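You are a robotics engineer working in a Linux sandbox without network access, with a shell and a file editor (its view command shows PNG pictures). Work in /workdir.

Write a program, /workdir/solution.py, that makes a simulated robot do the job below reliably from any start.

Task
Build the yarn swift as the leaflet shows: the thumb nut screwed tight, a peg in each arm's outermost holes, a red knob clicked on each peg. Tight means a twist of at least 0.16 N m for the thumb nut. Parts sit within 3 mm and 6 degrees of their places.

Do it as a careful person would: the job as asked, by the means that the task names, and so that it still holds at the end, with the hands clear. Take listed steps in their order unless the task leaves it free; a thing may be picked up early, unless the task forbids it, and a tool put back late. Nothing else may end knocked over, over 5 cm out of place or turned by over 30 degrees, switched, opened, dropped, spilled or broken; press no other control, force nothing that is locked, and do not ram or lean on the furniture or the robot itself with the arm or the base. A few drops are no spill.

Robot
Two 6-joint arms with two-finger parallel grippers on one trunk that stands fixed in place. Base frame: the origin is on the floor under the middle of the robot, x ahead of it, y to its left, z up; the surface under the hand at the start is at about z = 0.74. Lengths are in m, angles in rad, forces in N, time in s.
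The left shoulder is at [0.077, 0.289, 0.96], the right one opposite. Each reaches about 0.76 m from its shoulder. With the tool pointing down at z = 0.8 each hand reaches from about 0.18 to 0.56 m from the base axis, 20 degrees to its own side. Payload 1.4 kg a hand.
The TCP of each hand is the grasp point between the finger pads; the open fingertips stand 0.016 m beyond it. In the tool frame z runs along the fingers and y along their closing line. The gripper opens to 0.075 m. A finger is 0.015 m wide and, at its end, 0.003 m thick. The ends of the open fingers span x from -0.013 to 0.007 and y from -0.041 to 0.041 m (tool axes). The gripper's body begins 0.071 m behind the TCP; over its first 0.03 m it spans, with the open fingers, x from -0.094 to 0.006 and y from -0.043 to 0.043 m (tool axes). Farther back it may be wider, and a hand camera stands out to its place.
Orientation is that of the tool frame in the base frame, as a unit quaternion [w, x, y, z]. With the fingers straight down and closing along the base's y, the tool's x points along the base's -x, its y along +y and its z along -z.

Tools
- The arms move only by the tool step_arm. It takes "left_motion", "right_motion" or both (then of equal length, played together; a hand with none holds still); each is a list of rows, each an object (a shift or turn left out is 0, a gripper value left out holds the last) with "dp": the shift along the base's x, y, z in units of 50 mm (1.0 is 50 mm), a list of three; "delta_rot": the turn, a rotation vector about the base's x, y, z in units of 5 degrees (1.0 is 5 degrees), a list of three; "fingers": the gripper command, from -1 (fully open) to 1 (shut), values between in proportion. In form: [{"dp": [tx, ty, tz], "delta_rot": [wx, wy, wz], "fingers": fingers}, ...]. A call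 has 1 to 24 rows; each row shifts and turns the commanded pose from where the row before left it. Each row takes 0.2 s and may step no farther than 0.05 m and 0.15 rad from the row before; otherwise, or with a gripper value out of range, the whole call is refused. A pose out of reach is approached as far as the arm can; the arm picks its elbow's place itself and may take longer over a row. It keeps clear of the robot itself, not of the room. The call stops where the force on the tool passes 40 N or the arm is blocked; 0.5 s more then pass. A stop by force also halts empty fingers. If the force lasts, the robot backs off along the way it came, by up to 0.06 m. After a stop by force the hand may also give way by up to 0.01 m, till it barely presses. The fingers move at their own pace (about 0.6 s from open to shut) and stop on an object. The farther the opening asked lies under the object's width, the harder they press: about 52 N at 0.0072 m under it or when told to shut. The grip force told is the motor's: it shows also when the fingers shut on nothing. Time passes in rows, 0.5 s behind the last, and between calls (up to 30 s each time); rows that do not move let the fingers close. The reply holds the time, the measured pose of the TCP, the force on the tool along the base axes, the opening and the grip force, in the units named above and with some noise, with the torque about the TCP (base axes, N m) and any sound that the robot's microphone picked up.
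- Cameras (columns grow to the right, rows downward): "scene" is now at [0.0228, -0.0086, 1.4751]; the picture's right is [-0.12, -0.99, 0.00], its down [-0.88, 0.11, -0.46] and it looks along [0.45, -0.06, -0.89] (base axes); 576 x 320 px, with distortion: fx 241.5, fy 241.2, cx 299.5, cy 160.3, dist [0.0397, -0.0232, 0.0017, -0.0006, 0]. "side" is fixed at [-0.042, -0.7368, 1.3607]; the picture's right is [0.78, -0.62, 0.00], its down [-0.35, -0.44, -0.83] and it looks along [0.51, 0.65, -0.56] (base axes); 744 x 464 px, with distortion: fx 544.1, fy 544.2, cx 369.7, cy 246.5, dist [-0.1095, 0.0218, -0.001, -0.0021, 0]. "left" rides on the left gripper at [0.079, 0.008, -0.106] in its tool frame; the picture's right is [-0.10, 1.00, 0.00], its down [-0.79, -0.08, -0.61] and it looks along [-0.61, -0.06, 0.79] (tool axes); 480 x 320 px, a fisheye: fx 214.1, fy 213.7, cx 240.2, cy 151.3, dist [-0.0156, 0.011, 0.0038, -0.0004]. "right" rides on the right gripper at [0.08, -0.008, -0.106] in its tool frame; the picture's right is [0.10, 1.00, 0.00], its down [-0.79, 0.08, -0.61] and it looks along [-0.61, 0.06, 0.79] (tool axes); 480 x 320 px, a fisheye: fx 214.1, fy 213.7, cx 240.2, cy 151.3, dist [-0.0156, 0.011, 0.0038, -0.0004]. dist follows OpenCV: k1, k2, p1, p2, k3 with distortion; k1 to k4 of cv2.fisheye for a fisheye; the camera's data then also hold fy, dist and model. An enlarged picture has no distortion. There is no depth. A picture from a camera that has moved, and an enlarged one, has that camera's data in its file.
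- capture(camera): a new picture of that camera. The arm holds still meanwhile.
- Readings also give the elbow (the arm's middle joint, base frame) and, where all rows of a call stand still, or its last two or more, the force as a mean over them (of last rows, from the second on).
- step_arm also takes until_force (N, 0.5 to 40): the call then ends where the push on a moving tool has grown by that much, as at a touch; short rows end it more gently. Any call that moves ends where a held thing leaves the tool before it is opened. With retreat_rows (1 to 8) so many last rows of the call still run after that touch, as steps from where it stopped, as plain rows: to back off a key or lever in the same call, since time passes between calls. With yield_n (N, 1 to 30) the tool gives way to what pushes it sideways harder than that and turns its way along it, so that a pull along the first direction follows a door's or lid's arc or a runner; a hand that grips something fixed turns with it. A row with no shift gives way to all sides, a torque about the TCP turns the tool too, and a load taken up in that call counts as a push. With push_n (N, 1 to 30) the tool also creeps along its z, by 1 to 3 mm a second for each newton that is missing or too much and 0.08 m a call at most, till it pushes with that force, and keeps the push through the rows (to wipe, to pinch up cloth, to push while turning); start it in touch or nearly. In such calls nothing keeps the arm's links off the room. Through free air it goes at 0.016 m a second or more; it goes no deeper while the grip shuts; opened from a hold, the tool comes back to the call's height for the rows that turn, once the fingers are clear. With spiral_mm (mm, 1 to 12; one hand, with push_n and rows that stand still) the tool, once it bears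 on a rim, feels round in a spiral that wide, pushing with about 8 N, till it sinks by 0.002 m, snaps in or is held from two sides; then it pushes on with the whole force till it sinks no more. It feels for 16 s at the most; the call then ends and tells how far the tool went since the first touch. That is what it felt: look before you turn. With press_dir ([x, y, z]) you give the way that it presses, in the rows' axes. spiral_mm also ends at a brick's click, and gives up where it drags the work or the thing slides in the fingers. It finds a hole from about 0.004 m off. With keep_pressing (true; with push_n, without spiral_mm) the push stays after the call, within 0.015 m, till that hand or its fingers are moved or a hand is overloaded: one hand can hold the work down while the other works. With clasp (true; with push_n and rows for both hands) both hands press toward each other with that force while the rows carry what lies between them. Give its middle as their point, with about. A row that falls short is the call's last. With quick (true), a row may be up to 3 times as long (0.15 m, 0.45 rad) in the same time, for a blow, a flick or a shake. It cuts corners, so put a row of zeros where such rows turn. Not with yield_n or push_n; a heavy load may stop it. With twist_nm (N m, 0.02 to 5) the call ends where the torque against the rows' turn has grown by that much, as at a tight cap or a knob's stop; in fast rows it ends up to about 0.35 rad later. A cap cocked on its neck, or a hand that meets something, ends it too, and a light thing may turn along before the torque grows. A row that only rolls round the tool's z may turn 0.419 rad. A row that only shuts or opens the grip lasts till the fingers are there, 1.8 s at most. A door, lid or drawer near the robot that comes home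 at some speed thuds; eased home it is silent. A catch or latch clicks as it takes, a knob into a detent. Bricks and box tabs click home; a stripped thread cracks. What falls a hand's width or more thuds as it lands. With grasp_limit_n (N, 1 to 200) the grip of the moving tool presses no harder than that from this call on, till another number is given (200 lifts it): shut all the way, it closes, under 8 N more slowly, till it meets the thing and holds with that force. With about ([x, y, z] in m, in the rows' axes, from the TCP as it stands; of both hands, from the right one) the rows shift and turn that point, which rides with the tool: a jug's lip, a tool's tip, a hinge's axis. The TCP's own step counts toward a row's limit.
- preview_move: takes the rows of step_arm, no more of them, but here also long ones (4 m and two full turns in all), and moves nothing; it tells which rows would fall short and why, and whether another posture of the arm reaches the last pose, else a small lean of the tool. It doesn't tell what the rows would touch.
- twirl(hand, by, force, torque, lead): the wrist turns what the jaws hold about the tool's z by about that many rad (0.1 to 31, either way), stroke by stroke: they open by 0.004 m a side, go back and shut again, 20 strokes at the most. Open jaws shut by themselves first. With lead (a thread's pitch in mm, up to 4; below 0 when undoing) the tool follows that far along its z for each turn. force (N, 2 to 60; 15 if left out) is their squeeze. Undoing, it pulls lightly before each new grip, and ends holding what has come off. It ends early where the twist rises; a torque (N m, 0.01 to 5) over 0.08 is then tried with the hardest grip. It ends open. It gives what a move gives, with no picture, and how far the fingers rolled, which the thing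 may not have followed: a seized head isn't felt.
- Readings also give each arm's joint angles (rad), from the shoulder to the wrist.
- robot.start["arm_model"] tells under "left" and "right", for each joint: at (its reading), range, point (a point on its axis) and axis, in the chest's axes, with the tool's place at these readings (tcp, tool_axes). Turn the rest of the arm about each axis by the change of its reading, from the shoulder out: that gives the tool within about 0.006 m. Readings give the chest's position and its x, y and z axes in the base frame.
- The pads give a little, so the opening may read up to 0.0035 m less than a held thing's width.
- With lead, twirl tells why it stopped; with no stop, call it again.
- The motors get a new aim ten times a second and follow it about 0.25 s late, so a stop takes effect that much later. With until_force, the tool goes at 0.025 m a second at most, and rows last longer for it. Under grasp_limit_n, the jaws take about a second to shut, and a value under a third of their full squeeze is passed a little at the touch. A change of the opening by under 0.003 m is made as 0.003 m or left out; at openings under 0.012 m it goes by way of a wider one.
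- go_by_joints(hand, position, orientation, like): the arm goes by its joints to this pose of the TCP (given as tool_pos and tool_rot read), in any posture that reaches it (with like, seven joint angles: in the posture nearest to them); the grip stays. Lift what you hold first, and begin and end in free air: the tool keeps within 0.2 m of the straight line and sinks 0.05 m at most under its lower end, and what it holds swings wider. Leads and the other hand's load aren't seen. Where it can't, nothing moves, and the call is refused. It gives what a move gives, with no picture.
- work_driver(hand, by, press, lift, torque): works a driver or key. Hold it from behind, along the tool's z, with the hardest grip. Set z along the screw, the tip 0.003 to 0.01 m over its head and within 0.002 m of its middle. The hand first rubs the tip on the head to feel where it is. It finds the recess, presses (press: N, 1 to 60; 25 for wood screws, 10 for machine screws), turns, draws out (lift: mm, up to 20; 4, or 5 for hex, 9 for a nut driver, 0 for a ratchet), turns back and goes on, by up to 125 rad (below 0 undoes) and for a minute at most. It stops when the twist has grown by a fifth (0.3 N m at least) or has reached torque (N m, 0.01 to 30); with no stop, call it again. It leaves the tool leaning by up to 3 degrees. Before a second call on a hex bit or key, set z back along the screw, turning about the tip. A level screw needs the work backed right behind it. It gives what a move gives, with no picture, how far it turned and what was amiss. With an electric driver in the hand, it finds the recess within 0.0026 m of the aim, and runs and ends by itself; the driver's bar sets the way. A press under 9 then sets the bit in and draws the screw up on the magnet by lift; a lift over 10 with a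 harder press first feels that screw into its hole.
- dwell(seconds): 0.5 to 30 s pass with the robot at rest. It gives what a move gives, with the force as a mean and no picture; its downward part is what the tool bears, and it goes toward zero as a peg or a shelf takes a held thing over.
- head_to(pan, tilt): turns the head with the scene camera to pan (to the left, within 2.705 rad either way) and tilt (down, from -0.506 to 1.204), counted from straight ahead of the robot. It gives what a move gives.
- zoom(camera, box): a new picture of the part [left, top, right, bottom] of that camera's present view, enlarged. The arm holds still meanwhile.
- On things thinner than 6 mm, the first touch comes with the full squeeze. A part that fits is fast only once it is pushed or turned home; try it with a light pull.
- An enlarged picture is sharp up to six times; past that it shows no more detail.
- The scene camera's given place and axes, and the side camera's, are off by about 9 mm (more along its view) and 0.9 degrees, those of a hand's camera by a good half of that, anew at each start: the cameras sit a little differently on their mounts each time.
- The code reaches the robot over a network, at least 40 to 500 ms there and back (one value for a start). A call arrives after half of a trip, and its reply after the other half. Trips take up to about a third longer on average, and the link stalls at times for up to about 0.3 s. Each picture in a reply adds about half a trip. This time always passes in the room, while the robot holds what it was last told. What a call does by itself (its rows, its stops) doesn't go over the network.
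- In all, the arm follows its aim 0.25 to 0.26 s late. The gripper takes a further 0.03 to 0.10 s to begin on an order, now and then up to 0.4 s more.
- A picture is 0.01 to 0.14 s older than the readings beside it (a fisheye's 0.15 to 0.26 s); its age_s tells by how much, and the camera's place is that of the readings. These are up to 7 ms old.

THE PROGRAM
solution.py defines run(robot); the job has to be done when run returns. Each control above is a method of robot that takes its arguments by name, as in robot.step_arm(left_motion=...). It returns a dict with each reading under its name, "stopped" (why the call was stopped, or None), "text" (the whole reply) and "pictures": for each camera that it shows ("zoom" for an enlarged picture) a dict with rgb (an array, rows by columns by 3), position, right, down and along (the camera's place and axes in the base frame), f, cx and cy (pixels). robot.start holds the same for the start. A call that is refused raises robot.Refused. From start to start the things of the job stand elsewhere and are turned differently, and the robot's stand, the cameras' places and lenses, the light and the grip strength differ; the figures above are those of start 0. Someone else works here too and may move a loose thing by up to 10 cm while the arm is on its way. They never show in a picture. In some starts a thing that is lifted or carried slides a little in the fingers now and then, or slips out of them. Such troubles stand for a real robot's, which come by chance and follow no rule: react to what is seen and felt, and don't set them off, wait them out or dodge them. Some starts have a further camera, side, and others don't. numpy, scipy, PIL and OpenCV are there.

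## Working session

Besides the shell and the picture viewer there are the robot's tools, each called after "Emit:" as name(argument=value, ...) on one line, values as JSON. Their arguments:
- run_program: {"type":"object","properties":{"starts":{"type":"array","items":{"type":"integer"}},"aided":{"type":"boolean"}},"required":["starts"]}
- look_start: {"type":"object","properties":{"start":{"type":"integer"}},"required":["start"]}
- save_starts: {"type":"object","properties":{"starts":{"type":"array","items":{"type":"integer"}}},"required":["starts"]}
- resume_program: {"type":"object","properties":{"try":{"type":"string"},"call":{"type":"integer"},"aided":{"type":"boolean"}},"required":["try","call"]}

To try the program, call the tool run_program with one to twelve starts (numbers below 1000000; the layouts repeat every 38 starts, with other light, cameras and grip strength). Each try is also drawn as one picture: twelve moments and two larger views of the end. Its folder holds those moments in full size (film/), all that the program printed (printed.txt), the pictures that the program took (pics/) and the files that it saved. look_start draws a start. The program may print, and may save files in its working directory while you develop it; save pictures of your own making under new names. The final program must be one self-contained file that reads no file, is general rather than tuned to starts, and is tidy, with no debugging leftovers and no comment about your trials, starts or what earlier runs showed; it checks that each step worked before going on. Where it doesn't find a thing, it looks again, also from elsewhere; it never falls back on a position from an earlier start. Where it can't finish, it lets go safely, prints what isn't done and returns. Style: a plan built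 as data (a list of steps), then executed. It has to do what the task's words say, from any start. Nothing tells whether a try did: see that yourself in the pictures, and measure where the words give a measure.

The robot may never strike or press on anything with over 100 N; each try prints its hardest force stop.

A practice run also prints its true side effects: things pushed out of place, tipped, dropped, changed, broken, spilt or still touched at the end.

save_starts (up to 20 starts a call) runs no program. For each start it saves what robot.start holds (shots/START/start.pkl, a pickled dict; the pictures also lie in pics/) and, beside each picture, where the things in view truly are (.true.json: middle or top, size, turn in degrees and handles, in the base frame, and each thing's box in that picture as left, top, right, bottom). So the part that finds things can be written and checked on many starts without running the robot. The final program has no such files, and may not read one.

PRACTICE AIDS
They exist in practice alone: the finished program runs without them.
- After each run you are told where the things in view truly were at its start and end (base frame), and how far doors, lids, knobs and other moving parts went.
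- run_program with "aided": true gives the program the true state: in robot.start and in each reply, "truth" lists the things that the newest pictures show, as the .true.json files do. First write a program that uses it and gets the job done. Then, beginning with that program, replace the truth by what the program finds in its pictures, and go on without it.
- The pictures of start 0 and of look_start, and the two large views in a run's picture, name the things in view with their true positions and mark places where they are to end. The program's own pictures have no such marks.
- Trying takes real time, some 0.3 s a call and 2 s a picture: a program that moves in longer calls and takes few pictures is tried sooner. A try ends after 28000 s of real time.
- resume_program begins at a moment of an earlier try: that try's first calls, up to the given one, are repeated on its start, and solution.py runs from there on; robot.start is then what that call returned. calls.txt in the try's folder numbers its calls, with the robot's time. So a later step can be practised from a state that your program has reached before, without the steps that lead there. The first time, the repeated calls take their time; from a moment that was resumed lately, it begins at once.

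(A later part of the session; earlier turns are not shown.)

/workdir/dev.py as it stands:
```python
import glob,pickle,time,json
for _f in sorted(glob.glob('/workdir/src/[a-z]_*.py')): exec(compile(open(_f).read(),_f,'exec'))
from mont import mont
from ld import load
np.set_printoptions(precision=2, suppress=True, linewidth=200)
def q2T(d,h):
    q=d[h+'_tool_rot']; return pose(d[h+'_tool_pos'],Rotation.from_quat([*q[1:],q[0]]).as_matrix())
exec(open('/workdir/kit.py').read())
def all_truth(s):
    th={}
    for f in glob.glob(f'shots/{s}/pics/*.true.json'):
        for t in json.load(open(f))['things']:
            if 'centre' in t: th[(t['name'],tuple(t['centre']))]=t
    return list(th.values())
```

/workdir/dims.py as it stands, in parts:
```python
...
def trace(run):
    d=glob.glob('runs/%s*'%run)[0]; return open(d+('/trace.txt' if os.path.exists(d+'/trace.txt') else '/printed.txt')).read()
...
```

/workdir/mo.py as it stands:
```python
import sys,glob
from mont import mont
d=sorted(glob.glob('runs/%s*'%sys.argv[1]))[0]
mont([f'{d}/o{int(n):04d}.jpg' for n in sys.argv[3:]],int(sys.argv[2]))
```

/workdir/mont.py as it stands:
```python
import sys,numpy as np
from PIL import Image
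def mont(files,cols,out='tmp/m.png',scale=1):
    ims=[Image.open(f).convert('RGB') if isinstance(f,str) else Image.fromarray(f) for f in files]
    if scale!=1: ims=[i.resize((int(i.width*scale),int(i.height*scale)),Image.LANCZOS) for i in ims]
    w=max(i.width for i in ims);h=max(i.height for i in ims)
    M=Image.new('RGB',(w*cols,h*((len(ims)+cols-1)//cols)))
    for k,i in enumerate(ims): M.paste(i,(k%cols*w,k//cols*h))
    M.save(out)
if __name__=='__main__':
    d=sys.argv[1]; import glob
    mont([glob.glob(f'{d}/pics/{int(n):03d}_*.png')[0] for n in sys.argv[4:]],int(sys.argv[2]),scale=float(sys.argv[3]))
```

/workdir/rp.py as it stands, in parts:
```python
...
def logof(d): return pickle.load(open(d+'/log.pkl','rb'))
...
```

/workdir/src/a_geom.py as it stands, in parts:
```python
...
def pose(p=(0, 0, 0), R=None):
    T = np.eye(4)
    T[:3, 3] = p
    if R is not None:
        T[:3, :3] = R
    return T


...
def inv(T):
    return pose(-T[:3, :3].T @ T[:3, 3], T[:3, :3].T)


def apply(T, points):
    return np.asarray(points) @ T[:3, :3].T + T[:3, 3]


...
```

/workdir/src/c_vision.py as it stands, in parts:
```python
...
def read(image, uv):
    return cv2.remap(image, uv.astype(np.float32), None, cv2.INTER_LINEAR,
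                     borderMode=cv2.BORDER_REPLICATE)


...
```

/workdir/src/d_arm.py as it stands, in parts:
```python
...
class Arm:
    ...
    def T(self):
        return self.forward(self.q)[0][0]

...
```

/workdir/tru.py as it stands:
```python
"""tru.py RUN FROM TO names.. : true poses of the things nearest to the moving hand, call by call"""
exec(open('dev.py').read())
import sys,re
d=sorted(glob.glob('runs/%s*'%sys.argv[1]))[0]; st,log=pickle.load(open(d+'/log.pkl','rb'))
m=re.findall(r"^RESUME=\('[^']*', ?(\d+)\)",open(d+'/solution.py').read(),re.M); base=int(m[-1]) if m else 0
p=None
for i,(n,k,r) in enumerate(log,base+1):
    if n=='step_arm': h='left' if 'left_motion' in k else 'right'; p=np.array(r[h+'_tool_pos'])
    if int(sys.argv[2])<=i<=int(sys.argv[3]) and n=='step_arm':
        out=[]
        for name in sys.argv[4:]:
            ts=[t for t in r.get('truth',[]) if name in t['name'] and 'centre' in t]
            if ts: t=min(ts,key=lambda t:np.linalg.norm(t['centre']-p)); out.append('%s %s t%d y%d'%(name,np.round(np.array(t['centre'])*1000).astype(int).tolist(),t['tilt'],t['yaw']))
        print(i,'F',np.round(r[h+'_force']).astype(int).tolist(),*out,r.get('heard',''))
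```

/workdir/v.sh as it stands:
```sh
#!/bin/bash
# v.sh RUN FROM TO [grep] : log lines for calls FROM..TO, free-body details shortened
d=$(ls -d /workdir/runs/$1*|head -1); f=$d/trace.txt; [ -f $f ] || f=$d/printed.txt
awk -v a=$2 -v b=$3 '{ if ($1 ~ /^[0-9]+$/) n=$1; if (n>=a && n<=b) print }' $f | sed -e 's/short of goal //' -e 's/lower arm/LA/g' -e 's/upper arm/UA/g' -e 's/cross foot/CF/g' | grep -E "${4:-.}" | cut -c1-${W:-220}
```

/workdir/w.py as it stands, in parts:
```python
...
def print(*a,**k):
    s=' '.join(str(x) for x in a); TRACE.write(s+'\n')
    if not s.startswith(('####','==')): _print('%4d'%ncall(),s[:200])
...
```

```bash
cd /workdir && for s in 18 39 46 51; do echo == $s; W=150 ./v.sh 034_start$s 0 9999 'watcher|cross \[' | awk '/watcher/{w++} /cross \[/{c++} /IGNORED/{i++} END{print w,c,i}'; done; W=130 ./v.sh 034_start39 395 450 | head -70; python3 tru.py 034_start39 405 450 peg | head -40
```

```text
== 18
12 13 4
== 39
8 9 3
== 46
11 14 7
== 51
11 18 10
 396  trim 1 x [-1.0 1.3 -4.9 0.1 0.2 -0.1] -> [0.3 0.6 -1.1 -0.2 0.3 -0.2] left 0.7
 397  grip 0.000 ->0.0126
 397  forget peg@[488, -357, 752]
 398  -> take True
 398 insert right UA@[384, -83, 807] 
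 399  travel right [271, -200, 906] off [-1.7 -2.0 -5.4 -0.6 1.0 0.1]
 399  watcher right 
 399  line_up right UA@[384, -83, 807]  0.015 
 401   look [-0.1 -3.0 -2.2 0.1 -0.4 0.1] board 0.97 | peg [1.2 -0.2 0.3 0 -0.9 0] 0.65/110 E[-4,-4,-2]t3/2 | foot [0.5 1.2 0 0 0 
 404   trim 3 x [-1 3 -18 -1 0 -0] -> [0.4 0.3 1.0 0.6 -2.2 -0.8] left 1.0
 405   look [0 1.1 0 0.1 -0.1 0.3] board 1.00 | peg [-0.2 0.2 0 0 0.2 0] 0.56/70 E[-4,-4,-2]t0/1 | foot [1.8 -0.3 0 0 0 -0.1] 0.87
 408   trim 3 x [0.8 -1.1 0.9 0.2 -2.9 -1.7] -> [0.4 0.2 0.6 0.3 -2.9 -1.5] left 1.4
 409  soft  [-0.3 -0.4 -1.8 -0.3 0.4 0.1] F [-0.9 -0.8 1.1] tz -0.02 open 0.0126
 409  press_peg right  
 410   soft  [3 6 -12 0 0 0] F [-0 1 12] tz -0.05 open 0.0126
 411   push 4 [3.4 4.8 -8.8 0.5 0.1 -0.2] F [-2 -2 17] tz 0.05 open 0.0126
 411   -> press_peg False
the peg did not go in; once more
 412  soft  [0.4 3.8 -1.2 -0.1 0 0.5] F [0.5 0.4 -3.5] tz 0.08 open 0.0126
 412  line_up right UA@[386, -84, 807]  0.015 
 414   look [-0.1 -0.5 -0.2 0 0 -0.3] board 0.98 | peg [0 -0.1 0 0 0 0] 0.62/131 E[-5,-4,-2]t1/1 | foot [-1.4 0.6 0 0 0 0.4] 0.96/
 417   trim 3 x [6.9 3.4 -6.9 1.2 -0.4 2.8] -> [-0.4 0 -0.6 0.8 0.3 2.6] left 0.4
 418   look [0.4 0.1 0.1 0 -0.1 0] board 1.00 | peg [0.6 0.2 -1.2 0.8 -0.1 -0.1] 0.57/60 E[-4,-3,-4]t2/2 | foot [0.1 -0.3 0 0 0 0.
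 423   trim 5 x [-1.3 -0.7 -0.2 0.2 -0.3 2.6] -> [0.2 0.7 1.3 0.4 -0.7 2.9] left 0.8
 424  soft  [-0.5 0.2 -1.3 -0.3 0.3 -0.1] F [-0.1 0.6 2.1] tz -0.02 open 0.0126
 424  press_peg right  
 425   soft  [5 6 -10 1 -0 0] F [1 2 11] tz -0.04 open 0.0126
 426   push 4 [5.4 5.4 -7.4 1.1 -0.5 0] F [-2 -1 16] tz -0.02 open 0.0126
 426   -> press_peg False
the peg did not go in; once more
 427  soft  [4.0 5.0 2.9 0.3 -0.8 0.2] F [0.6 -0.7 -2.5] tz 0.02 open 0.0126
 427  line_up right UA@[385, -83, 807]  0.015 
 429   look [-0.1 0.2 -0.2 0 0 0] board 0.98 | peg [-0.5 -0.2 1.2 -0.8 0 0] 0.62/151 E[-5,-3,-2]t1/1 | foot [0.4 0.2 0 0 0 -0.3] 0
 432   trim 3 x [10 5 -3 1 -1 1] -> [0 0.1 -1.0 0.6 0.6 0.9] left 0.5
 433   look [-0.1 -0.1 0 -0.1 0 -0.1] board 1.00 | peg [0.1 0.1 -0.2 0.4 0 0] 0.50/70 E[-5,-4,-3]t2/1 | foot [-0.3 -0.2 0 0 0 0.2]
 433   trim 0 x [0 0.1 -1.0 0.3 0.2 1.1] -> [0 0.1 -1.0 0.3 0.2 1.1] left 0.6
 434  soft  [0.7 1.0 1.6 0.1 -0.3 0.2] F [-1.6 -1.1 0.7] tz 0.02 open 0.0126
 434  press_peg right  
 435   soft  [4.6 5.3 -9.9 0.8 -0.5 0.1] F [1 2 11] tz -0.02 open 0.0126
 436   push 4 [5.3 4.0 -6.8 0.7 -0.9 -0.1] F [-1 -1 17] tz 0.07 open 0.0126
 436   -> press_peg False
the peg did not go in; once more
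 437  soft  [3.8 2.2 4.6 0.3 -0.7 0.1] F [0.6 -1.2 -2.9] tz 0.07 open 0.0126
 437  line_up right UA@[385, -83, 807]  0.015 
 439   look [0.2 -0.2 -0.1 0.1 0.1 0] board 0.99 | peg [-0.1 -0.1 0.1 -0.5 0.1 0] 0.64/145 E[-4,-3,-2]t1/1 | foot [0.2 0.3 0 0 0 -
 443   trim 4 x [8.9 3.1 -1.6 1.3 -1.6 0.7] -> [-0.1 -0.4 1.0 0.6 -0.2 0.4] left 0.9
 444   look [-0.2 0.4 0.1 -0.1 -0.1 0.1] board 1.00 | peg [0 0.1 0 0.2 0 0] 0.49/67 E[-5,-3,-3]t1/1 | foot [-0.4 0 0 0 0 0.2] 0.97
 445   trim 1 x [0.4 -0.8 -0.2 0.7 -0.7 0.5] -> [0.2 0.2 0 0.7 -0.7 0.6] left 0.3
 446  soft  [0.8 0.3 1.6 0.3 -0.5 0] F [-1.1 0.4 0.5] tz -0.02 open 0.0126
 446  press_peg right  
 447   soft  [5 5 -11 1 -0 0] F [0 1 10] tz -0.08 open 0.0126
 448   push 4 [6.2 3.7 -6.8 0.7 -0.7 -0.2] F [-3 -2 17] tz 0.04 open 0.0126
 448   -> press_peg False
the peg did not go in; once more
 449  soft  [3.4 4.0 2.6 0.3 -0.7 -0.1] F [-0.2 -0.7 -2.7] tz 0.06 open 0.0126
push peg 3 into an outermost hole: the peg does not go in
 449 recover
 450  soft  [0 0.9 0.3 -0.1 0 0.2] F [1.0 0.7 1.2] tz -0.01 open 0.0126
406 F [0, 1, 0] peg [280, -191, 875] t1 y-60 
407 F [0, 1, 0] peg [281, -191, 875] t1 y-60 
408 F [0, 2, 0] peg [281, -192, 875] t1 y-60 
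409 F [-1, -1, 1] peg [277, -194, 865] t3 y-60 
410 F [0, 1, 12] peg [271, -202, 850] t6 y-61 
411 F [-2, -2, 17] peg [272, -202, 848] t6 y-61 
412 F [0, 0, -4] peg [277, -198, 883] t1 y-62 
415 F [-1, 0, 2] peg [284, -195, 877] t2 y-62 
416 F [0, 0, 2] peg [284, -195, 877] t2 y-62 
417 F [0, -1, 2] peg [284, -195, 877] t2 y-62 
419 F [0, 2, 0] peg [284, -195, 877] t2 y-62 
420 F [-1, 1, 0] peg [283, -195, 877] t1 y-62 
421 F [-1, 0, 1] peg [282, -196, 874] t1 y-62 
422 F [2, 1, 0] peg [283, -195, 878] t2 y-62 
423 F [-1, 0, 1] peg [283, -195, 876] t1 y-62 
424 F [0, 1, 2] peg [279, -197, 866] t2 y-62 
425 F [1, 2, 11] peg [272, -205, 849] t5 y-59 
426 F [-2, -1, 16] peg [272, -205, 848] t5 y-59 
427 F [1, -1, -2] peg [276, -202, 880] t1 y-59 
430 F [0, 0, 1] peg [284, -198, 878] t1 y-59 
431 F [0, 1, 1] peg [285, -197, 878] t2 y-59 
432 F [2, 2, 1] peg [285, -197, 878] t1 y-59 
434 F [-2, -1, 1] peg [279, -200, 863] t3 y-59 
435 F [1, 2, 11] peg [275, -206, 850] t5 y-58 
436 F [-1, -1, 17] peg [275, -206, 847] t5 y-58 
437 F [1, -1, -3] peg [279, -201, 878] t1 y-58 
440 F [-1, 0, 2] peg [287, -197, 875] t1 y-58 
441 F [4, 2, -1] peg [287, -197, 876] t1 y-59 
442 F [3, 3, 2] peg [287, -197, 876] t1 y-58 
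443 F [2, 2, 1] peg [287, -198, 876] t1 y-58 
445 F [3, 2, 0] peg [287, -198, 876] t1 y-58 
446 F [-1, 0, 0] peg [282, -200, 862] t3 y-58 
447 F [0, 1, 10] peg [276, -208, 849] t6 y-57 
448 F [-3, -2, 17] peg [277, -208, 846] t5 y-57 
449 F [0, -1, -3] peg [281, -204, 879] t1 y-57 
450 F [1, 1, 1] peg [281, -204, 879] t1 y-57 
```

```bash
cd /workdir && python3 tru.py 034_start39 408 412 peg arm foot; python3 tru.py 034_start39 424 427 peg arm;  W=260 ./v.sh 034_start39 399 405 look; W=130 ./v.sh 034_start39 300 396 'soft|push|press|cross|insert|watch' | head -40; python3 mo.py 034_start39 1 401 405 414
```

```text
408 F [0, 2, 0] peg [281, -192, 875] t1 y-60 arm [391, -80, 816] t0 y-45 foot [391, -80, 794] t0 y-47 
409 F [-1, -1, 1] peg [277, -194, 865] t3 y-60 arm [391, -80, 816] t0 y-45 foot [391, -80, 794] t0 y-47 
410 F [0, 1, 12] peg [271, -202, 850] t6 y-61 arm [390, -81, 817] t173 y-133 foot [390, -80, 794] t1 y-47 
411 F [-2, -2, 17] peg [272, -202, 848] t6 y-61 arm [390, -81, 817] t172 y-133 foot [390, -81, 795] t1 y-47 
412 F [0, 0, -4] peg [277, -198, 883] t1 y-62 arm [391, -80, 816] t180 y-133 foot [391, -80, 794] t0 y-47 
424 F [0, 1, 2] peg [279, -197, 866] t2 y-62 arm [391, -80, 816] t179 y-133 
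425 F [1, 2, 11] peg [272, -205, 849] t5 y-59 arm [390, -81, 817] t173 y-132 
426 F [-2, -1, 16] peg [272, -205, 848] t5 y-59 arm [390, -81, 817] t172 y-132 
427 F [1, -1, -2] peg [276, -202, 880] t1 y-59 arm [391, -80, 816] t180 y-132 
 401   look [-0.1 -3.0 -2.2 0.1 -0.4 0.1] board 0.97 | peg [1.2 -0.2 0.3 0 -0.9 0] 0.65/110 E[-4,-4,-2]t3/2 | foot [0.5 1.2 0 0 0 -0.3] 0.98/166 E[-6,-2,0]y1t0/0 | LA [0.1 0.8 -0.3 0.2 -0.4 -0.4] 0.97/91 E[-6,-2,0]y1t1/0 | UA [0.9 0 -0.2 -0.5 -0.1 -0.3] 0.90/1
 405   look [0 1.1 0 0.1 -0.1 0.3] board 1.00 | peg [-0.2 0.2 0 0 0.2 0] 0.56/70 E[-4,-4,-2]t0/1 | foot [1.8 -0.3 0 0 0 -0.1] 0.87/89 E[-5,-4,0]y1t0/0 | LA [1.8 0 0.3 -0.1 -0.8 -0.5] 0.00/0 E[-5,-4,0]y0t1/0 | UA [0 -1.8 0.2 -0.7 -0.1 -0.5] 0.83/63 E[-5,-3,0]y-
 300  push 9 [-1.0 0.3 0.9 0.4 0.5 -0.5] F [4.9 2.5 7.7] tz 0.09 open 0.0266
 301  push 9 [-0.5 0.7 1.1 0.5 0.6 -0.4] F [3.5 2.7 8.2] tz 0.10 open 0.0266
 302  push 9 [1.1 0.1 1.2 0.2 0.3 -0.6] F [2.5 2.7 7.7] tz 0.08 open 0.0266
 303  soft  [-0.5 -0.6 -1.0 -0.3 0.1 0] F [0.4 -0.6 0.8] tz -0.05 open 0.0266
 310  push 9 [1.2 -1.5 1.2 0.1 -0.6 -0.4] F [-3.5 -4.2 8.0] tz 0.08 open 0.0268
 311  push 9 [0 -0.4 1.1 0.2 -0.3 -0.8] F [-3.2 -3.6 7.4] tz 0.09 open 0.0268
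 312  push 9 [-0.3 -0.3 1.1 0.2 -0.1 -0.7] F [-2.1 -2.8 8.4] tz 0.11 open 0.0268
 313  push 9 [-0.6 -0.1 1.2 0.2 0.1 -0.7] F [-5.5 -3.8 6.5] tz 0.07 open 0.0268
 314  push 9 [-0.9 -0.1 0.1 0.3 0.7 -0.8] F [5.7 2.9 8.3] tz 0.11 open 0.0268
 315  push 9 [-0.9 0.5 0.5 0.5 0.7 -0.3] F [4.4 3.1 7.6] tz 0.09 open 0.0268
 316  push 9 [-0.6 0.5 0.6 0.7 0.5 -0.1] F [4.0 1.8 9.1] tz 0.09 open 0.0268
 317  push 9 [0.5 -0.1 0.7 0.3 0.1 -0.6] F [3.3 3.4 7.5] tz 0.06 open 0.0268
 318  soft  [-0.1 -1.0 -1.0 -0.1 0.1 0] F [0.2 -1.3 0.3] tz 0.02 open 0.0268
 325  push 9 [2.0 -1.8 1.2 -0.1 -0.5 -0.6] F [-2.9 -4.0 8.5] tz 0.08 open 0.0268
 326  push 9 [0.2 -1.1 1.1 0.2 -0.3 -0.6] F [-4.7 -4.4 7.2] tz 0.09 open 0.0268
 327  push 9 [0.4 -2.0 1.3 0.3 -0.1 -2.1] F [-4.1 -4.6 7.6] tz 0.32 open 0.0268
 328  push 17 [0.9 -1.9 2.1 0.6 -0.5 -3.0] F [-1 -2 17] tz 0.42 open 0.0268
 329  soft  [0.8 -1.4 -3.0 0.3 0.1 -0.3] F [-3.1 -3.6 -0.7] tz 0.08 open 0.0268
 334  push_arms 0.215
 338   soft  [1.6 -0.8 -2.8 0 -0.1 -0.2] F [-7.0 -3.2 -1.0] tz 0.06 open 0.0000
 340   -> push_arms True
 348 insert right LA@[384, -82, 807] 
 349  watcher right 
 354  soft  [-0.4 -0.4 -3.2 -0.4 0.2 0] F [-1.2 -2.8 1.1] tz -0.01 open 0.0126
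 354  press_peg right  
 355   soft  [-0.7 -1.3 -3.9 -0.7 0 0] F [0 -1.6 2.2] tz 0.10 open 0.0126
 356   push 4 [-0.5 -1.0 -1.3 -0.3 -0.2 0] F [-0.7 -2.4 7.0] tz 0.05 open 0.0126
 357   press [0 0 -7.0] went [-0.5 -0.2 -0.7 0 0.2 0] F [-0.1 0.1 7.9]
 358   soft  [-0.1 0.7 1.7 0.6 0.1 0] F [0.2 3.5 -1.9] tz -0.05 open 0.0126
 358   -> press_peg True
#### done: push peg 1 into an outermost hole 28 calls
 369 insert right LA@[385, -77, 807] 
 370  watcher right 
 375   cross [-1.4 -0.1 1.7 0 0.6 0] 1.00/37 E[-5,0,0]t0/0 base 0.97/91 E[-7,-3,0]y1t1/0 
 379   cross [0.2 0 0 0 -0.3 0] 0.97/34 E[-5,-1,0]t1/1 base 0.99/92 E[-7,-3,0]y1t1/0 
 382  soft  [-0.5 0 -2.6 -0.1 0.5 -0.1] F [-1.9 -0.1 0.3] tz -0.02 open 0.0126
 382  press_peg right  
 383   soft  [0.5 -1.5 -5.4 0.1 0.6 -0.4] F [-8.1 -0.6 -0.6] tz -0.06 open 0.0126
 384   push 4 [1.0 -1.0 -1.6 0.1 0 -0.3] F [-7.4 -0.7 2.5] tz 0.03 open 0.0126
 385   press [0 0 -7.0] went [-1.1 -0.7 -1.8 -0.3 0.2 0] F [1.3 0.8 6.6]
```

View /workdir/tmp/m.png

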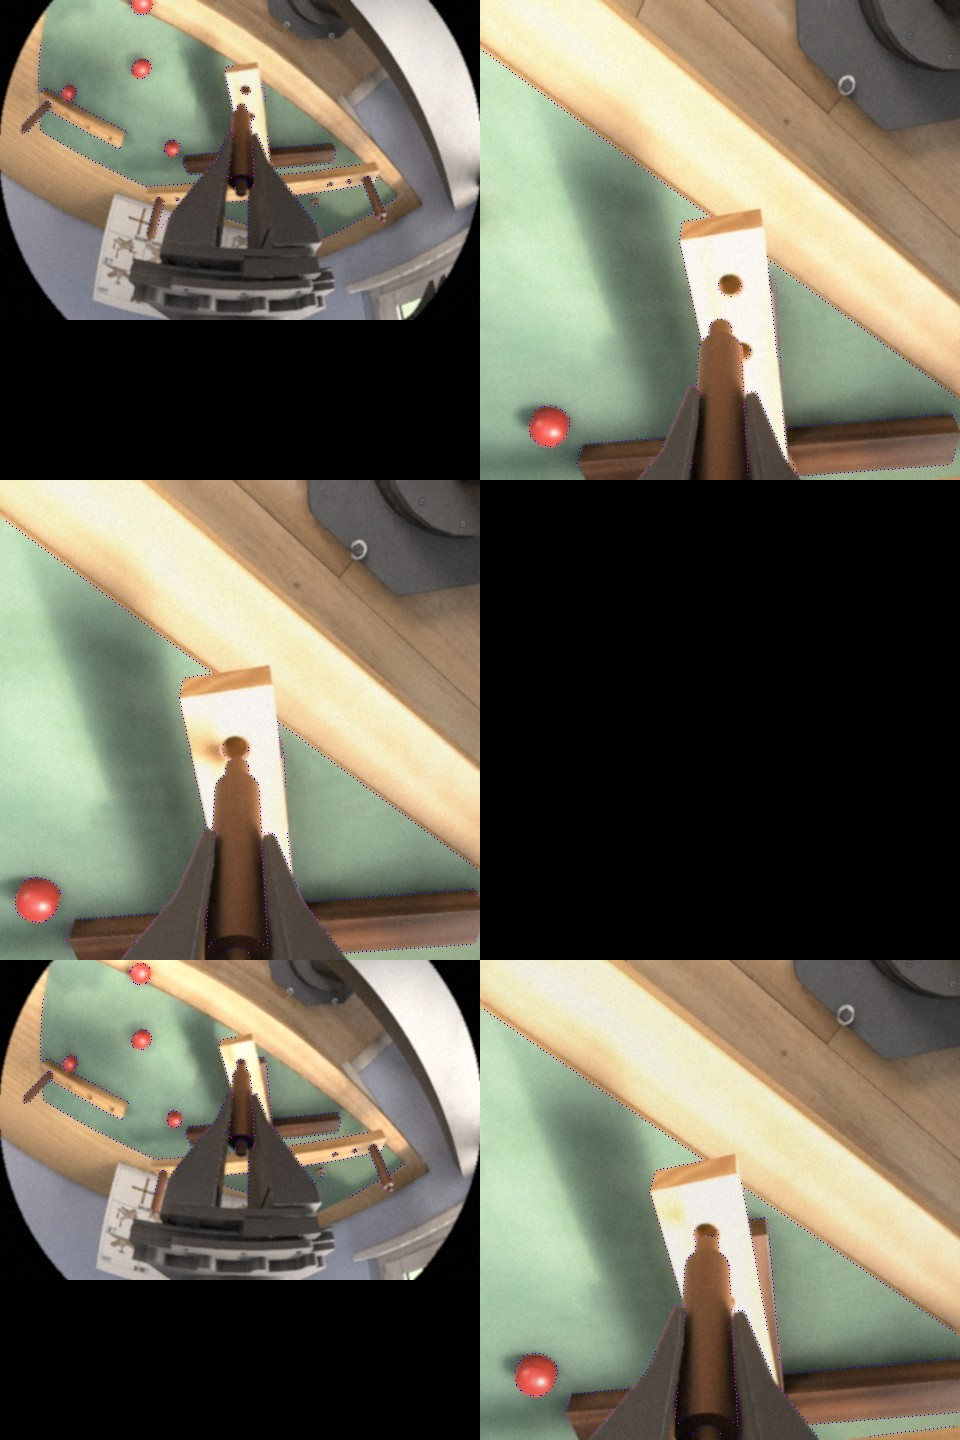

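```bash
cd /workdir && cat > t40.py <<'E'
exec(open('rp.py').read())
d='runs/034_start39'; st,log=logof(d)
for n in (405,408,409,410,423,424,433,434):
    r=log[n-1][2]; print(n,log[n-1][0])
    for t in r['truth']:
        if ('arm' in t['name'] or 'swift peg' in t['name'] and t['centre'][0]<.3): print('   ',{k:(np.round(v,4).tolist() if not isinstance(v,(str,dict)) else v) for k,v in t.items() if k not in('box','size','boxes','top')})
E
python3 t40.py | cut -c1-250
```

```text
405 zoom
    {'name': 'swift arm', 'centre': [0.391, -0.08, 0.816], 'yaw': -45.0, 'tilt': 0, 'foot_top_z': [0.807, 0.825]}
    {'name': 'swift arm', 'centre': [0.391, -0.08, 0.816], 'yaw': -135.0, 'tilt': 180, 'foot_top_z': [0.806, 0.826]}
    {'name': 'swift peg', 'centre': [0.278, 0.033, 0.854], 'yaw': -30.0, 'tilt': 0, 'foot_top_z': [0.81, 0.899]}
    {'name': 'swift peg', 'centre': [0.28, -0.191, 0.875], 'yaw': -60.0, 'tilt': 1, 'foot_top_z': [0.83, 0.92]}
408 step_arm
    {'name': 'swift arm', 'centre': [0.391, -0.08, 0.816], 'yaw': -45.0, 'tilt': 0, 'foot_top_z': [0.807, 0.825]}
    {'name': 'swift arm', 'centre': [0.391, -0.08, 0.816], 'yaw': -135.0, 'tilt': 180, 'foot_top_z': [0.806, 0.826]}
    {'name': 'swift peg', 'centre': [0.278, 0.033, 0.854], 'yaw': -30.0, 'tilt': 0, 'foot_top_z': [0.81, 0.899]}
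    {'name': 'swift peg', 'centre': [0.281, -0.192, 0.875], 'yaw': -60.0, 'tilt': 1, 'foot_top_z': [0.83, 0.92]}
409 step_arm
    {'name': 'swift arm', 'centre': [0.391, -0.08, 0.816], 'yaw': -45.0, 'tilt': 0, 'foot_top_z': [0.807, 0.825]}
    {'name': 'swift arm', 'centre': [0.391, -0.08, 0.816], 'yaw': -135.0, 'tilt': 178, 'foot_top_z': [0.802, 0.83]}
    {'name': 'swift peg', 'centre': [0.278, 0.032, 0.854], 'yaw': -30.0, 'tilt': 0, 'foot_top_z': [0.81, 0.899]}
    {'name': 'swift peg', 'centre': [0.277, -0.194, 0.865], 'yaw': -60.0, 'tilt': 3, 'foot_top_z': [0.82, 0.91]}
410 step_arm
    {'name': 'swift arm', 'centre': [0.391, -0.081, 0.816], 'yaw': -44.0, 'tilt': 3, 'foot_top_z': [0.806, 0.826]}
    {'name': 'swift arm', 'centre': [0.39, -0.081, 0.817], 'yaw': -133.0, 'tilt': 173, 'foot_top_z': [0.786, 0.848]}
    {'name': 'swift peg', 'centre': [0.274, 0.028, 0.855], 'yaw': -29.0, 'tilt': 3, 'foot_top_z': [0.81, 0.9]}
    {'name': 'swift peg', 'centre': [0.271, -0.202, 0.85], 'yaw': -61.0, 'tilt': 6, 'foot_top_z': [0.805, 0.895]}
423 step_arm
    {'name': 'swift arm', 'centre': [0.392, -0.08, 0.816], 'yaw': -43.0, 'tilt': 0, 'foot_top_z': [0.807, 0.825]}
    {'name': 'swift arm', 'centre': [0.391, -0.08, 0.816], 'yaw': -133.0, 'tilt': 180, 'foot_top_z': [0.806, 0.826]}
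    {'name': 'swift peg', 'centre': [0.275, 0.03, 0.854], 'yaw': -29.0, 'tilt': 0, 'foot_top_z': [0.81, 0.899]}
    {'name': 'swift peg', 'centre': [0.283, -0.195, 0.876], 'yaw': -62.0, 'tilt': 1, 'foot_top_z': [0.831, 0.92]}
424 step_arm
    {'name': 'swift arm', 'centre': [0.392, -0.08, 0.816], 'yaw': -43.0, 'tilt': 0, 'foot_top_z': [0.807, 0.825]}
    {'name': 'swift arm', 'centre': [0.391, -0.08, 0.816], 'yaw': -133.0, 'tilt': 179, 'foot_top_z': [0.803, 0.829]}
    {'name': 'swift peg', 'centre': [0.275, 0.03, 0.854], 'yaw': -29.0, 'tilt': 0, 'foot_top_z': [0.81, 0.899]}
    {'name': 'swift peg', 'centre': [0.279, -0.197, 0.866], 'yaw': -62.0, 'tilt': 2, 'foot_top_z': [0.821, 0.91]}
433 zoom
    {'name': 'swift arm', 'centre': [0.392, -0.08, 0.816], 'yaw': -42.0, 'tilt': 0, 'foot_top_z': [0.807, 0.825]}
    {'name': 'swift arm', 'centre': [0.391, -0.08, 0.816], 'yaw': -132.0, 'tilt': 180, 'foot_top_z': [0.806, 0.826]}
    {'name': 'swift peg', 'centre': [0.274, 0.028, 0.854], 'yaw': -28.0, 'tilt': 0, 'foot_top_z': [0.81, 0.899]}
    {'name': 'swift peg', 'centre': [0.285, -0.197, 0.878], 'yaw': -59.0, 'tilt': 1, 'foot_top_z': [0.833, 0.923]}
434 step_arm
    {'name': 'swift arm', 'centre': [0.392, -0.08, 0.816], 'yaw': -42.0, 'tilt': 0, 'foot_top_z': [0.807, 0.825]}
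    {'name': 'swift arm', 'centre': [0.391, -0.08, 0.816], 'yaw': -132.0, 'tilt': 178, 'foot_top_z': [0.8, 0.832]}
    {'name': 'swift peg', 'centre': [0.274, 0.028, 0.854], 'yaw': -28.0, 'tilt': 0, 'foot_top_z': [0.81, 0.899]}
    {'name': 'swift peg', 'centre': [0.279, -0.2, 0.863], 'yaw': -59.0, 'tilt': 3, 'foot_top_z': [0.818, 0.908]}
```

```bash
cd /workdir && cat > ins.py <<'E'
"""ins.py RUN.. : every insertion with its distance from the shoulder and outcomes"""
import sys,glob,re,numpy as np,os
for run in sys.argv[1:]:
  for d in sorted(glob.glob('runs/%s*'%run)):
    f=d+'/trace.txt' if os.path.exists(d+'/trace.txt') else d+'/printed.txt'
    cur=None; out=[]; kind=''
    for l in open(f):
        m=re.search(r'take <c\S+ (\w+) (.*?)@.*pitch (-?\d+)',l)
        if m: kind=m[2]+' p'+m[3]
        m=re.match(r' *(\d+) +insert (\w+)',l)
        if m: cur=[m[1],m[2],kind,None,'']; out.append(cur); continue
        if cur is None: continue
        m=re.search(r'travel (\w+) \[(.*?)\]',l)
        if m and cur[3] is None and m[1]==cur[1]:
            p=eval(m[2]); cur[3]=round(np.hypot(p[0]-70,abs(p[1]-(295 if m[1]=='left' else -295))))
        if 'cross [' in l: cur[4]+='i' if 'IGNORED' in l else 'x'
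        m=re.search(r'-> (press_peg|press_knob|slide_down) (\w+)',l)
        if m: cur[4]+='+' if m[2]=='True' else 'F'
    print(d); 
    for c in out:
        if c[2].startswith(('peg','knob')) or 'F' in c[4]: print('   ',*c)
E
python3 ins.py 032 034
```

```text
runs/032_start0
    355 right peg p20 424 +
    384 right peg p20 488 +
    414 right peg p12 275 +
    444 right peg p36 586 +
    483 right knob p4 276 +
    522 right knob p20 438 +
    573 right knob p20 480 +
    637 right knob p36 584 
    669 right knob p36 323 
    692 right knob p12 435 +
runs/032_start15
    161 right nut p28 448 F+
    338 right peg p4 296 +
    361 right peg p12 445 +
    397 right peg p20 509 +
    431 right peg p20 504 +
    469 right knob p12 298 +
    499 right knob p12 448 +
    528 right knob p36 499 +
runs/032_start6
    248 left nut p12 397 F+
runs/032_start7
    373 right peg p4 316 +
    398 right peg p4 305 +
    420 right peg p28 526 +
    445 right peg p28 529 +
    471 right knob p-4 314 +
    499 right knob p4 317 FF+
    563 right knob p28 199 
    568 right knob p28 518 +
    610 right knob p28 530 FFFF
    722 right knob p28 498 FFFF
    825 right knob p28 501 F+
runs/034_start18
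    310 right peg p12 431 +
    335 right peg p12 440 xx+
    364 right peg p4 247 +
    393 right peg p36 562 xxxx+
    428 right knob p4 246 +
    453 right knob p12 435 +
    478 right knob p12 435 iiii+
    519 right knob p36 562 xxx+
    592 right peg p-67 249 +
runs/034_start39
    348 right peg p12 377 +
    369 right peg p20 441 xx+
    398 right peg p4 222 FFFF
    455 right peg p4 230 FFF+
    533 right peg p4 232 +
runs/034_start46
    340 right peg p4 331 +
    369 right peg p20 500 xxx+
    405 right peg p20 520 +
    440 right peg p20 510 +
    467 right knob p12 329 +
    499 left knob p28 409 iii+
    536 right knob p20 510 +
    569 right knob p36 510 iixi+
runs/034_start51
    370 right peg p12 354 +
    399 right peg p28 532 +
    431 right peg p28 543 xxx+
    486 right peg p28 540 +
    521 right knob p12 356 +
    546 left knob p28 479 iii+
    617 left knob p28 263 +
    675 left knob p28 462 iiFiiFi
```

```bash
cd /workdir && for s in 18 46 51; do W=150 ./v.sh 034_start$s 0 9999 'IGNORED' | head -5; done; W=170 ./v.sh 034_start51 660 730 | grep -v trim | head -70
```

```text
 484   cross [-2.0 -0.1 1.9 0 -1.1 0] 1.00/12 E[-3,-2,0]t1/2 base 1.00/58 E[-3,-2,0]t0/0 IGNORED
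 489   cross [-2.6 -0.2 2.5 0 -0.5 0] 1.00/11 E[-3,-2,1]t1/1 base 1.00/57 E[-3,-1,1]t0/0 IGNORED
 495   cross [-1.7 -0.1 1.5 0 -0.9 0] 0.91/11 E[-3,-1,1]t1/1 base 0.98/59 E[-3,-1,1]t0/0 IGNORED
 499   cross [-1.9 -0.1 1.6 0 -1.0 0] 0.91/11 E[-3,0,1]t2/2 base 1.00/59 E[-3,-1,0]t0/0 IGNORED
 199   cross [0.1 0 -0.1 0 -0.6 0] 1.00/20 E[-3,15,1]t1/0 base 0.93/57 E[-3,15,0]y0t0/0 IGNORED
 505   cross [-1.7 0.1 1.1 0 -0.3 0] 1.00/17 E[-6,18,0]t1/1 base 1.00/56 E[-6,18,0]t0/0 IGNORED
 513   cross [-1.5 0.1 0.8 0 -1.1 0] 1.00/16 E[-6,16,1]t2/2 base 0.98/59 E[-6,17,0]t1/0 IGNORED
 516   cross [-1.5 0.1 0.8 0 -1.1 0] 0.88/17 E[-7,17,1]t1/1 base 0.98/59 E[-7,17,0]t1/0 IGNORED
 575   cross [-3.3 -0.3 1.4 0 -0.1 0] 0.95/20 E[-6,17,2]t1/1 base 0.93/72 E[-5,18,1]t1/0 IGNORED
 119   cross [-0.3 -0.1 0.1 0 -1.3 0] 0.39/18 E[-12,6,2]t2/0 base 0.92/147 E[-11,6,0]y0t0/0 IGNORED
 125   cross [0.4 -0.3 -0.8 0 0.6 0] 0.59/17 E[-11,6,1]t1/1 base 0.95/159 E[-11,6,0]y0t0/0 IGNORED
 552   cross [-0.9 0 0.4 0 -0.6 0] 0.85/13 E[-15,7,1]t1/1 base 0.87/55 E[-13,7,1]t1/0 IGNORED
 560   cross [-1.1 0 0.6 0 -0.5 0] 0.85/13 E[-15,8,1]t2/1 base 0.94/50 E[-13,8,1]t1/0 IGNORED
 567   cross [-0.8 0 0.4 0 -0.1 0] 0.93/14 E[-14,7,2]t2/1 base 0.94/52 E[-13,7,1]t1/0 IGNORED
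 660   look [0.5 1.2 0.1 -0.1 0.1 0] board 1.00 | foot [-0.2 0 0 0 0 -0.2] 0.92/48 E[-13,8,0]y1t0/0 | LA [0.1 0.1 0 0.1 0.6 -0.6] 0.99/137 E[-12,8,0]y0t0/0 | UA [0 -0.1 -
 662   soft  [-3.3 -3.1 -2.6 -0.4 0.8 -0.4] F [-5.2 5.0 0.5] tz -0.03 open 0.0000
 664   look [1.5 1.6 -1.3 -0.3 0.3 -0.4] board 0.91 | foot [0.3 2.7 0 0 0 0] 1.00/39 E[-11,10,0]y1t0/0 | LA [-0.1 -2.3 -0.3 -0.2 0.1 1.2] 0.99/107 E[-11,10,0]y0t0/0 | UA 
 664   -> push_arms True
 664 take <c3.2 left knob@[367, -166, 749] pitch 28 along 0 roll 0 tilt 0>
 665  travel left [347, -145, 813] off [3.3 -0.1 0.7 -0.2 -0.3 0.1]
 665  inspect left knob@[367, -166, 749]
 667   look [-4.2 0.9 2.3 0.3 0.6 -0.1] board 0.98 | knob [-0.5 0.9 0 0 0 0.1] 1.00/79 E[-10,8,0]t0/0
 674  grip 0.000 ->0.0228
 674  forget knob@[368, -164, 749]
 675  -> take True
 675 insert left peg@[529, 208, 810] 
 676  travel left [524, 209, 940] off [-1.4 -4.4 2.6 0.2 -0.2 -0.5]
 676  watcher left 
 677   travel right [330, -300, 1040] off [-0.3 2.2 2.2 0.2 -0.8 0.3]
 678   look [-1.1 2.6 -0.4 -0.1 0 -0.3] board 0.89
 678  line_up left peg@[529, 208, 810]  0.007 right
 680   look [2.6 1.1 -1.5 -0.3 0.1 0.5] board 0.97 | knob [-0.2 -0.2 2.0 0 1.3 0] 0.81/81 E[-9,11,-2]t2/1 | foot [-1.3 -0.6 0 0 0 -0.8] 0.80/15 E[-12,11,0]y0t0/0 | LA [1.
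 681   cross [-2.7 0.1 1.5 0 -0.5 0] 0.62/13 E[-12,11,0]t1/1 base 0.85/55 E[-12,11,-1]t0/0 IGNORED
 685   look [0.1 -0.1 0.6 0 -0.1 -0.1] board 1.00 | knob [0.1 0.1 0 0 -0.5 0] 0.86/49 E[-8,10,-3]t2/1 | foot [-0.1 -0.2 0 0 0 -0.1] 0.00/0 E[-13,11,0]y0t0/0 | LA [0 0.2 0
 686   cross [-3.2 0.2 1.8 0 -0.5 0] 0.73/11 E[-12,10,-1]t1/1 base 0.85/55 E[-12,11,-1]t1/0 IGNORED
 690  soft  [-0.1 0.4 -0.9 -0.1 0.3 0.1] F [-2.8 1.4 0.7] tz 0.02 open 0.0228
 690  press_knob left  
 691   soft  [-11 5 -8 0 3 -0] F [3.0 0 5.9] tz 0.09 open 0.0228
 692   press [-1.1 -1.3 -7.8] went [-3.2 -2.9 -3.3 -0.1 0.9 -0.6] F [0.8 1.7 9.3]
 693   press [-2 -2 -12] went [-2.9 -0.2 -2.8 0.1 0.7 0.1] F [1 2 13]
 694   press [-2 -2 -15] went [-1.0 -1.1 -1.7 0.1 0.3 -0.1] F [2 2 17]
 695   press [-2 -3 -18] went [-1.2 -0.5 -3.2 0 0.5 0] F [1 3 18]
 696   press [-3 -3 -21] went [-81 -1 -81 2 21 -1] F [1.3 1.8 4.2]
 697   soft  [-4.6 0.6 -1.2 0.2 1.0 -0.1] F [-0.1 0 0.5] tz 0.00 open 0.0228
 697   -> press_knob False
the knob did not go in; once more
 698  soft  [1.4 -0.2 3.0 0.3 -0.5 -0.3] F [-0.3 0.4 -4.0] tz 0.06 open 0.0228
 698  line_up left peg@[529, 207, 810]  0.007 right
 700   look [-0.8 0.1 -0.9 0.1 0.2 0] board 0.98 | knob [0.1 -0.2 3.9 0 -1.9 -0.1] 0.69/81 E[-7,10,-1]t2/50 | foot [0.8 -0.9 0 0 0 0] 1.00/13 E[-12,9,0]y0t0/0 | LA [-0.7 
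 701   cross [-4.3 0.2 2.5 0 -0.8 0] 0.30/10 E[-12,11,1]t3/50 base 0.98/55 E[-12,11,0]t1/0 IGNORED
 704   look [0 -0.1 0.5 -0.1 0 0] board 1.00 | knob [-0.3 0 0.1 0 0.4 -0.1] 0.63/52 E[-7,10,-1]t2/50 | foot [-0.5 0.3 0 0 0 -0.1] 0.00/0 E[-12,10,0]y-0t0/0 | LA [0.5 -0.1
 705   cross [-3.6 0.2 2.1 0 -0.5 0] 0.33/9 E[-11,11,1]t2/50 base 0.95/55 E[-12,11,0]t1/0 IGNORED
 706  soft  [0 0.5 -3.8 0 0.4 -0.2] F [-1.4 0.6 1.9] tz 0.00 open 0.0228
 706  press_knob left  
 707   soft  [-0.8 2.4 -4.8 -0.1 0.6 0] F [-7.2 0.7 -0.4] tz 0.08 open 0.0228
 708   press [-1.1 -1.3 -7.8] went [-6.1 -2.6 -5.3 0.1 1.5 -0.4] F [1 1 10]
 709   press [-2 -2 -12] went [-2.4 -0.2 -2.4 0 0.6 0.1] F [0 2 12]
 710   press [-2 -2 -15] went [-2.0 -0.6 -2.3 -0.1 0.6 0.3] F [2 3 17]
 711   press [-2 -3 -18] went [-3.1 -0.5 -4.0 -0.1 0.7 0.2] F [2 2 19]
 712   press [-3 -3 -21] went [-66 -1 -68 2 17 -1] F [1.7 0.4 5.7]
 713   soft  [-4.2 0.4 -0.8 0.1 1.0 -0.1] F [0 -0.2 1.1] tz -0.02 open 0.0228
 713   -> press_knob False
the knob did not go in; once more
 714  soft  [2.4 -0.7 3.1 -0.4 -0.4 -0.1] F [-0.9 0.9 -3.3] tz 0.01 open 0.0228
 714  line_up left peg@[537, 200, 810]  0.007 right
 716   look [0 0.2 -0.7 0.1 0 0.1] board 0.97 | knob [11 -0 -0 -0 -36 -0] 0.74/73 E[-2,9,-4]t37/59 | foot [0 -0.7 0 0 0 -0.1] 0.93/15 E[-12,10,0]y-0t0/0 | LA [0 0.5 0 0.2
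 717   cross [0 0 0 0 0 0] 0.00/12 E[-2,9,-4]t37/59 base 0.93/54 E[-12,10,-1]t1/0 IGNORED
click knob 4 onto a peg: the knob has turned in the fingers, or its place has
 717 recover
 718  soft  [0.1 0.3 0.2 0.1 -0.2 -0.1] F [0 0.8 -0.4] tz -0.01 open 0.0228
 719  soft  [1.1 -0.1 0.8 -0.1 -0.3 0.1] F [-0.8 0.7 -2.1] tz -0.02 open 0.0228
== checkpoint real 1619s call 719
 720 travel left [260, 370, 1010] off [1.0 1.5 -4.5 -0.3 0.7 0.2]
 721 travel right [260, -370, 1010] off [-3.1 -0.6 -2.4 0.1 0.4 -0.4]
 724 forget peg@[322, -42, 809]
#### done: find the parts 5 calls
== checkpoint real 1628s call 724
 724 put_aside left
 724  set_down left 
 725   travel left [357, 433, 800] off [0 -0.2 4.7 -0.2 0.1 -0.1]
 727   look [0 -5.8 -1.3 0.1 -1.0 -0.6] board 0.92 | knob [0.2 -0.1 -0.7 0 -0.2 0] 0.74/74 E[-10,11,-11]t1/23
 728   soft  [-1.7 0.4 -0.5 -0.4 0.2 0.3] F [-4.5 -3.1 1.1] tz 0.06 open 0.0228
 728   let_go left 0.050
 729    grip 0.036 ->0.0358
```

```bash
cd /workdir && cat > t41.py <<'E'
exec(open('rp.py').read())
import re
for run in sys.argv[1:]:
    d=sorted(glob.glob('runs/%s*'%run))[0]; st,log=logof(d)
    lines=open(d+'/trace.txt').read().split('\n')
    for i,l in enumerate(lines):
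        m=re.match(r' *(\d+) +take <c\S+ (\w+) (knob|peg|nut)@.*pitch (-?\d+)',l)
        if not m: continue
        h,kind=m[2],m[3]; name={'knob':'peg knob','peg':'swift peg','nut':'thumb nut'}[kind]
        nl=ng=None
        for l2 in lines[i+1:i+12]:
            if ' look ' in l2 and nl is None: nl=int(l2.split()[0])
            if 'grip 0.000' in l2: ng=int(l2.split()[0]); break
        if ng is None: continue
        def rd(n):
            r=log[n-1][2]; w,*x=r[h+'_tool_rot']; T=pose(r[h+'_tool_pos'],Rotation.from_quat([*x,w]).as_matrix())
            ts=[t for t in r['truth'] if t['name']==name and 'centre' in t]
            if not ts: return None
            t=min(ts,key=lambda t:np.linalg.norm(t['centre']-T[:3,3])); return T,np.array(t['centre']),r[h+'_force']
        try:
            a,b,c=rd(ng-1),rd(ng),rd(ng+1)
            print(run[-2:],ng,h,kind,'p',m[4],'F',np.round(a[2]),np.round(b[2]),'moved',np.round((b[1]-a[1])*1000),'hand',np.round((b[0]-a[0])[:3,3]*1000,1),'lift slip',np.round((apply(inv(c[0]),c[1])-apply(inv(b[0]),b[1]))*1000,1))
        except Exception as e: print(run,ng,e)
E
python3 t41.py 034_start51 034_start18 034_start46
```

```text
51 36 right knob p -12 F [-2. -2.  1.] [-1. -2.  2.] moved [1. 0. 0.] hand [0.5 1.1 0. ] lift slip [-0.2 -1.2  1.6]
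51 221 left nut p 12 F [3. 1. 0.] [4. 1. 1.] moved [ 0. -1.  1.] hand [ 0.1 -0.1  0. ] lift slip [ 0.3 -0.3  0.9]
51 369 right peg p 12 F [2. 1. 1.] [3. 0. 1.] moved [0. 1. 1.] hand [ 0.2 -1.  -0.4] lift slip [ 0.3 -0.2  1.3]
51 398 right peg p 28 F [2. 0. 2.] [3. 1. 1.] moved [0. 0. 1.] hand [ 0.3  0.5 -0.1] lift slip [1.  0.2 1.9]
51 430 right peg p 28 F [-5. -1.  1.] [-5. -1.  2.] moved [0. 0. 1.] hand [-0.4 -0.1 -0.3] lift slip [1.4 0.4 1.5]
51 485 right peg p 28 F [-6. -1.  1.] [-5. -1.  0.] moved [1. 1. 1.] hand [ 1.4 -0.7  0. ] lift slip [1.5 0.8 1.3]
51 520 right knob p 12 F [-2.  1.  2.] [-1. -0.  3.] moved [ 0. -2.  1.] hand [0.2 0.1 0. ] lift slip [1.3 1.  1.3]
51 545 left knob p 28 F [-3.  4.  1.] [-2.  2.  1.] moved [ 0. -3.  1.] hand [ 1.4 -2.1  0.6] lift slip [-0.   2.6  1.5]
51 594 right knob p 28 F [5. 1. 2.] [ 4. -0.  1.] moved [ 3. -3.  0.] hand [0.1 0.5 0. ] lift slip [-1.9  3.3  1.7]
51 616 left knob p 28 F [-4.  4.  3.] [-5.  5.  2.] moved [-1.  0.  1.] hand [ 0.4  0.1 -0.1] lift slip [0.9 1.7 1.5]
51 648 right knob p 4 F [-2. -2.  2.] [-2. -1.  2.] moved [1. 0. 0.] hand [-0.1  0.1  0. ] lift slip [0.9 0.9 0.2]
51 674 left knob p 28 F [ 0. -1.  0.] [-0. -1. -0.] moved [-1. -1.  1.] hand [-0.9  0.1  0. ] lift slip [0.7 2.1 1.3]
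18 157 left nut p 12 F [2. 2. 3.] [ 2. -0.  4.] moved [0. 0. 0.] hand [ 0.4 -0.1  0. ] lift slip [ 0.7 -0.3 -0.6]
18 309 right peg p 12 F [-2.  0.  2.] [-2.  0.  2.] moved [1. 0. 1.] hand [-0.1 -1.5 -0.2] lift slip [0.7 0.1 1.1]
18 334 right peg p 12 F [-2. -0.  1.] [-3. -1.  2.] moved [ 0. -1.  1.] hand [0.1 0.2 0. ] lift slip [ 1.  -0.2  1.2]
18 363 right peg p 4 F [-2. -0.  1.] [-2.  1.  1.] moved [0. 0. 1.] hand [ 0.  -0.3 -0.1] lift slip [-0.1 -0.   0.9]
18 392 right peg p 36 F [-2.  1.  2.] [-2.  0.  4.] moved [0. 0. 1.] hand [ 0.  -0.1  0. ] lift slip [0.6 0.5 1. ]
18 427 right knob p 4 F [-4. -2.  2.] [-2. -1.  0.] moved [0. 0. 0.] hand [0.  0.2 0. ] lift slip [-0.5  1.1  0.4]
18 452 right knob p 12 F [2. 0. 2.] [-2. -1.  1.] moved [0. 1. 0.] hand [-0.1 -0.2 -0.2] lift slip [ 0.3 -1.6  0.4]
18 477 right knob p 12 F [-6. -0.  3.] [-5. -2.  4.] moved [0. 0. 0.] hand [ 0.9  0.3 -0.1] lift slip [-0.7 -1.5  0.8]
18 518 right knob p 36 F [-2. -1.  2.] [-2. -1.  2.] moved [ 1. -3.  0.] hand [-1.1 -0.3 -0.2] lift slip [0.3 2.5 0.2]
18 562 right peg p 87 F [ 0. -0.  1.] [3. 1. 2.] moved [-1. -1.  0.] hand [-0.8 -0.2 -0.3] lift slip [-0.6  0.3  0.6]
18 578 right peg p 57 F [-5. -1.  0.] [-3.  0. -0.] moved [ 2. -1.  1.] hand [ 3.3 -0.7 -0.2] lift slip [-0.7 -0.3 -0.4]
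18 591 right peg p -67 F [2. 1. 1.] [ 0. -0.  2.] moved [ 1. -1.  0.] hand [-0.2  0.1  0. ] lift slip [ 0.5  0.4 -0.5]
46 19 right knob p 4 F [-2. -4.  2.] [-3. -5.  1.] moved [-1.  0.  0.] hand [ 0.1  0.  -0.2] lift slip [0.2 0.2 0.6]
46 188 left nut p 12 F [-2. -2.  2.] [-4. -2.  2.] moved [ 0. -1.  1.] hand [0.  0.1 0. ] lift slip [0.4 0.2 0.1]
46 339 right peg p 4 F [-2.  1.  1.] [-1.  0.  2.] moved [0. 1. 1.] hand [ 1.  -1.2 -0.2] lift slip [-0.1  1.3  1.7]
46 368 right peg p 20 F [-3. -1.  1.] [-2. -1.  1.] moved [0. 0. 1.] hand [ 0.1  0.1 -0.1] lift slip [1.  0.4 1.6]
46 404 right peg p 20 F [-2. -0.  1.] [-2. -1.  2.] moved [0. 1. 1.] hand [0.6 0.1 0.1] lift slip [ 1.2 -0.5  1.5]
46 439 right peg p 20 F [-3.  0.  2.] [-2. -1.  2.] moved [1. 0. 1.] hand [0.5 0.1 0.1] lift slip [1.9 0.4 1.3]
46 466 right knob p 12 F [-2. -1.  3.] [-2. -1.  2.] moved [ 1. -3.  0.] hand [ 0.3  0.3 -0.1] lift slip [0.6 0.3 1.1]
46 498 left knob p 28 F [ 1. -1.  0.] [-1.  2.  1.] moved [1. 2. 0.] hand [-0.9  2.7 -1.1] lift slip [-0.2 -1.1  1.2]
46 535 right knob p 20 F [-2.  0.  2.] [-4. -0.  2.] moved [-1.  3.  0.] hand [0. 0. 0.] lift slip [ 0.  -2.2  0.4]
46 568 right knob p 36 F [ 0. -2.  0.] [-0. -0. -0.] moved [ 0. -2.  0.] hand [-0.5 -0.3 -0.2] lift slip [-0.3  2.7  1.2]
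```

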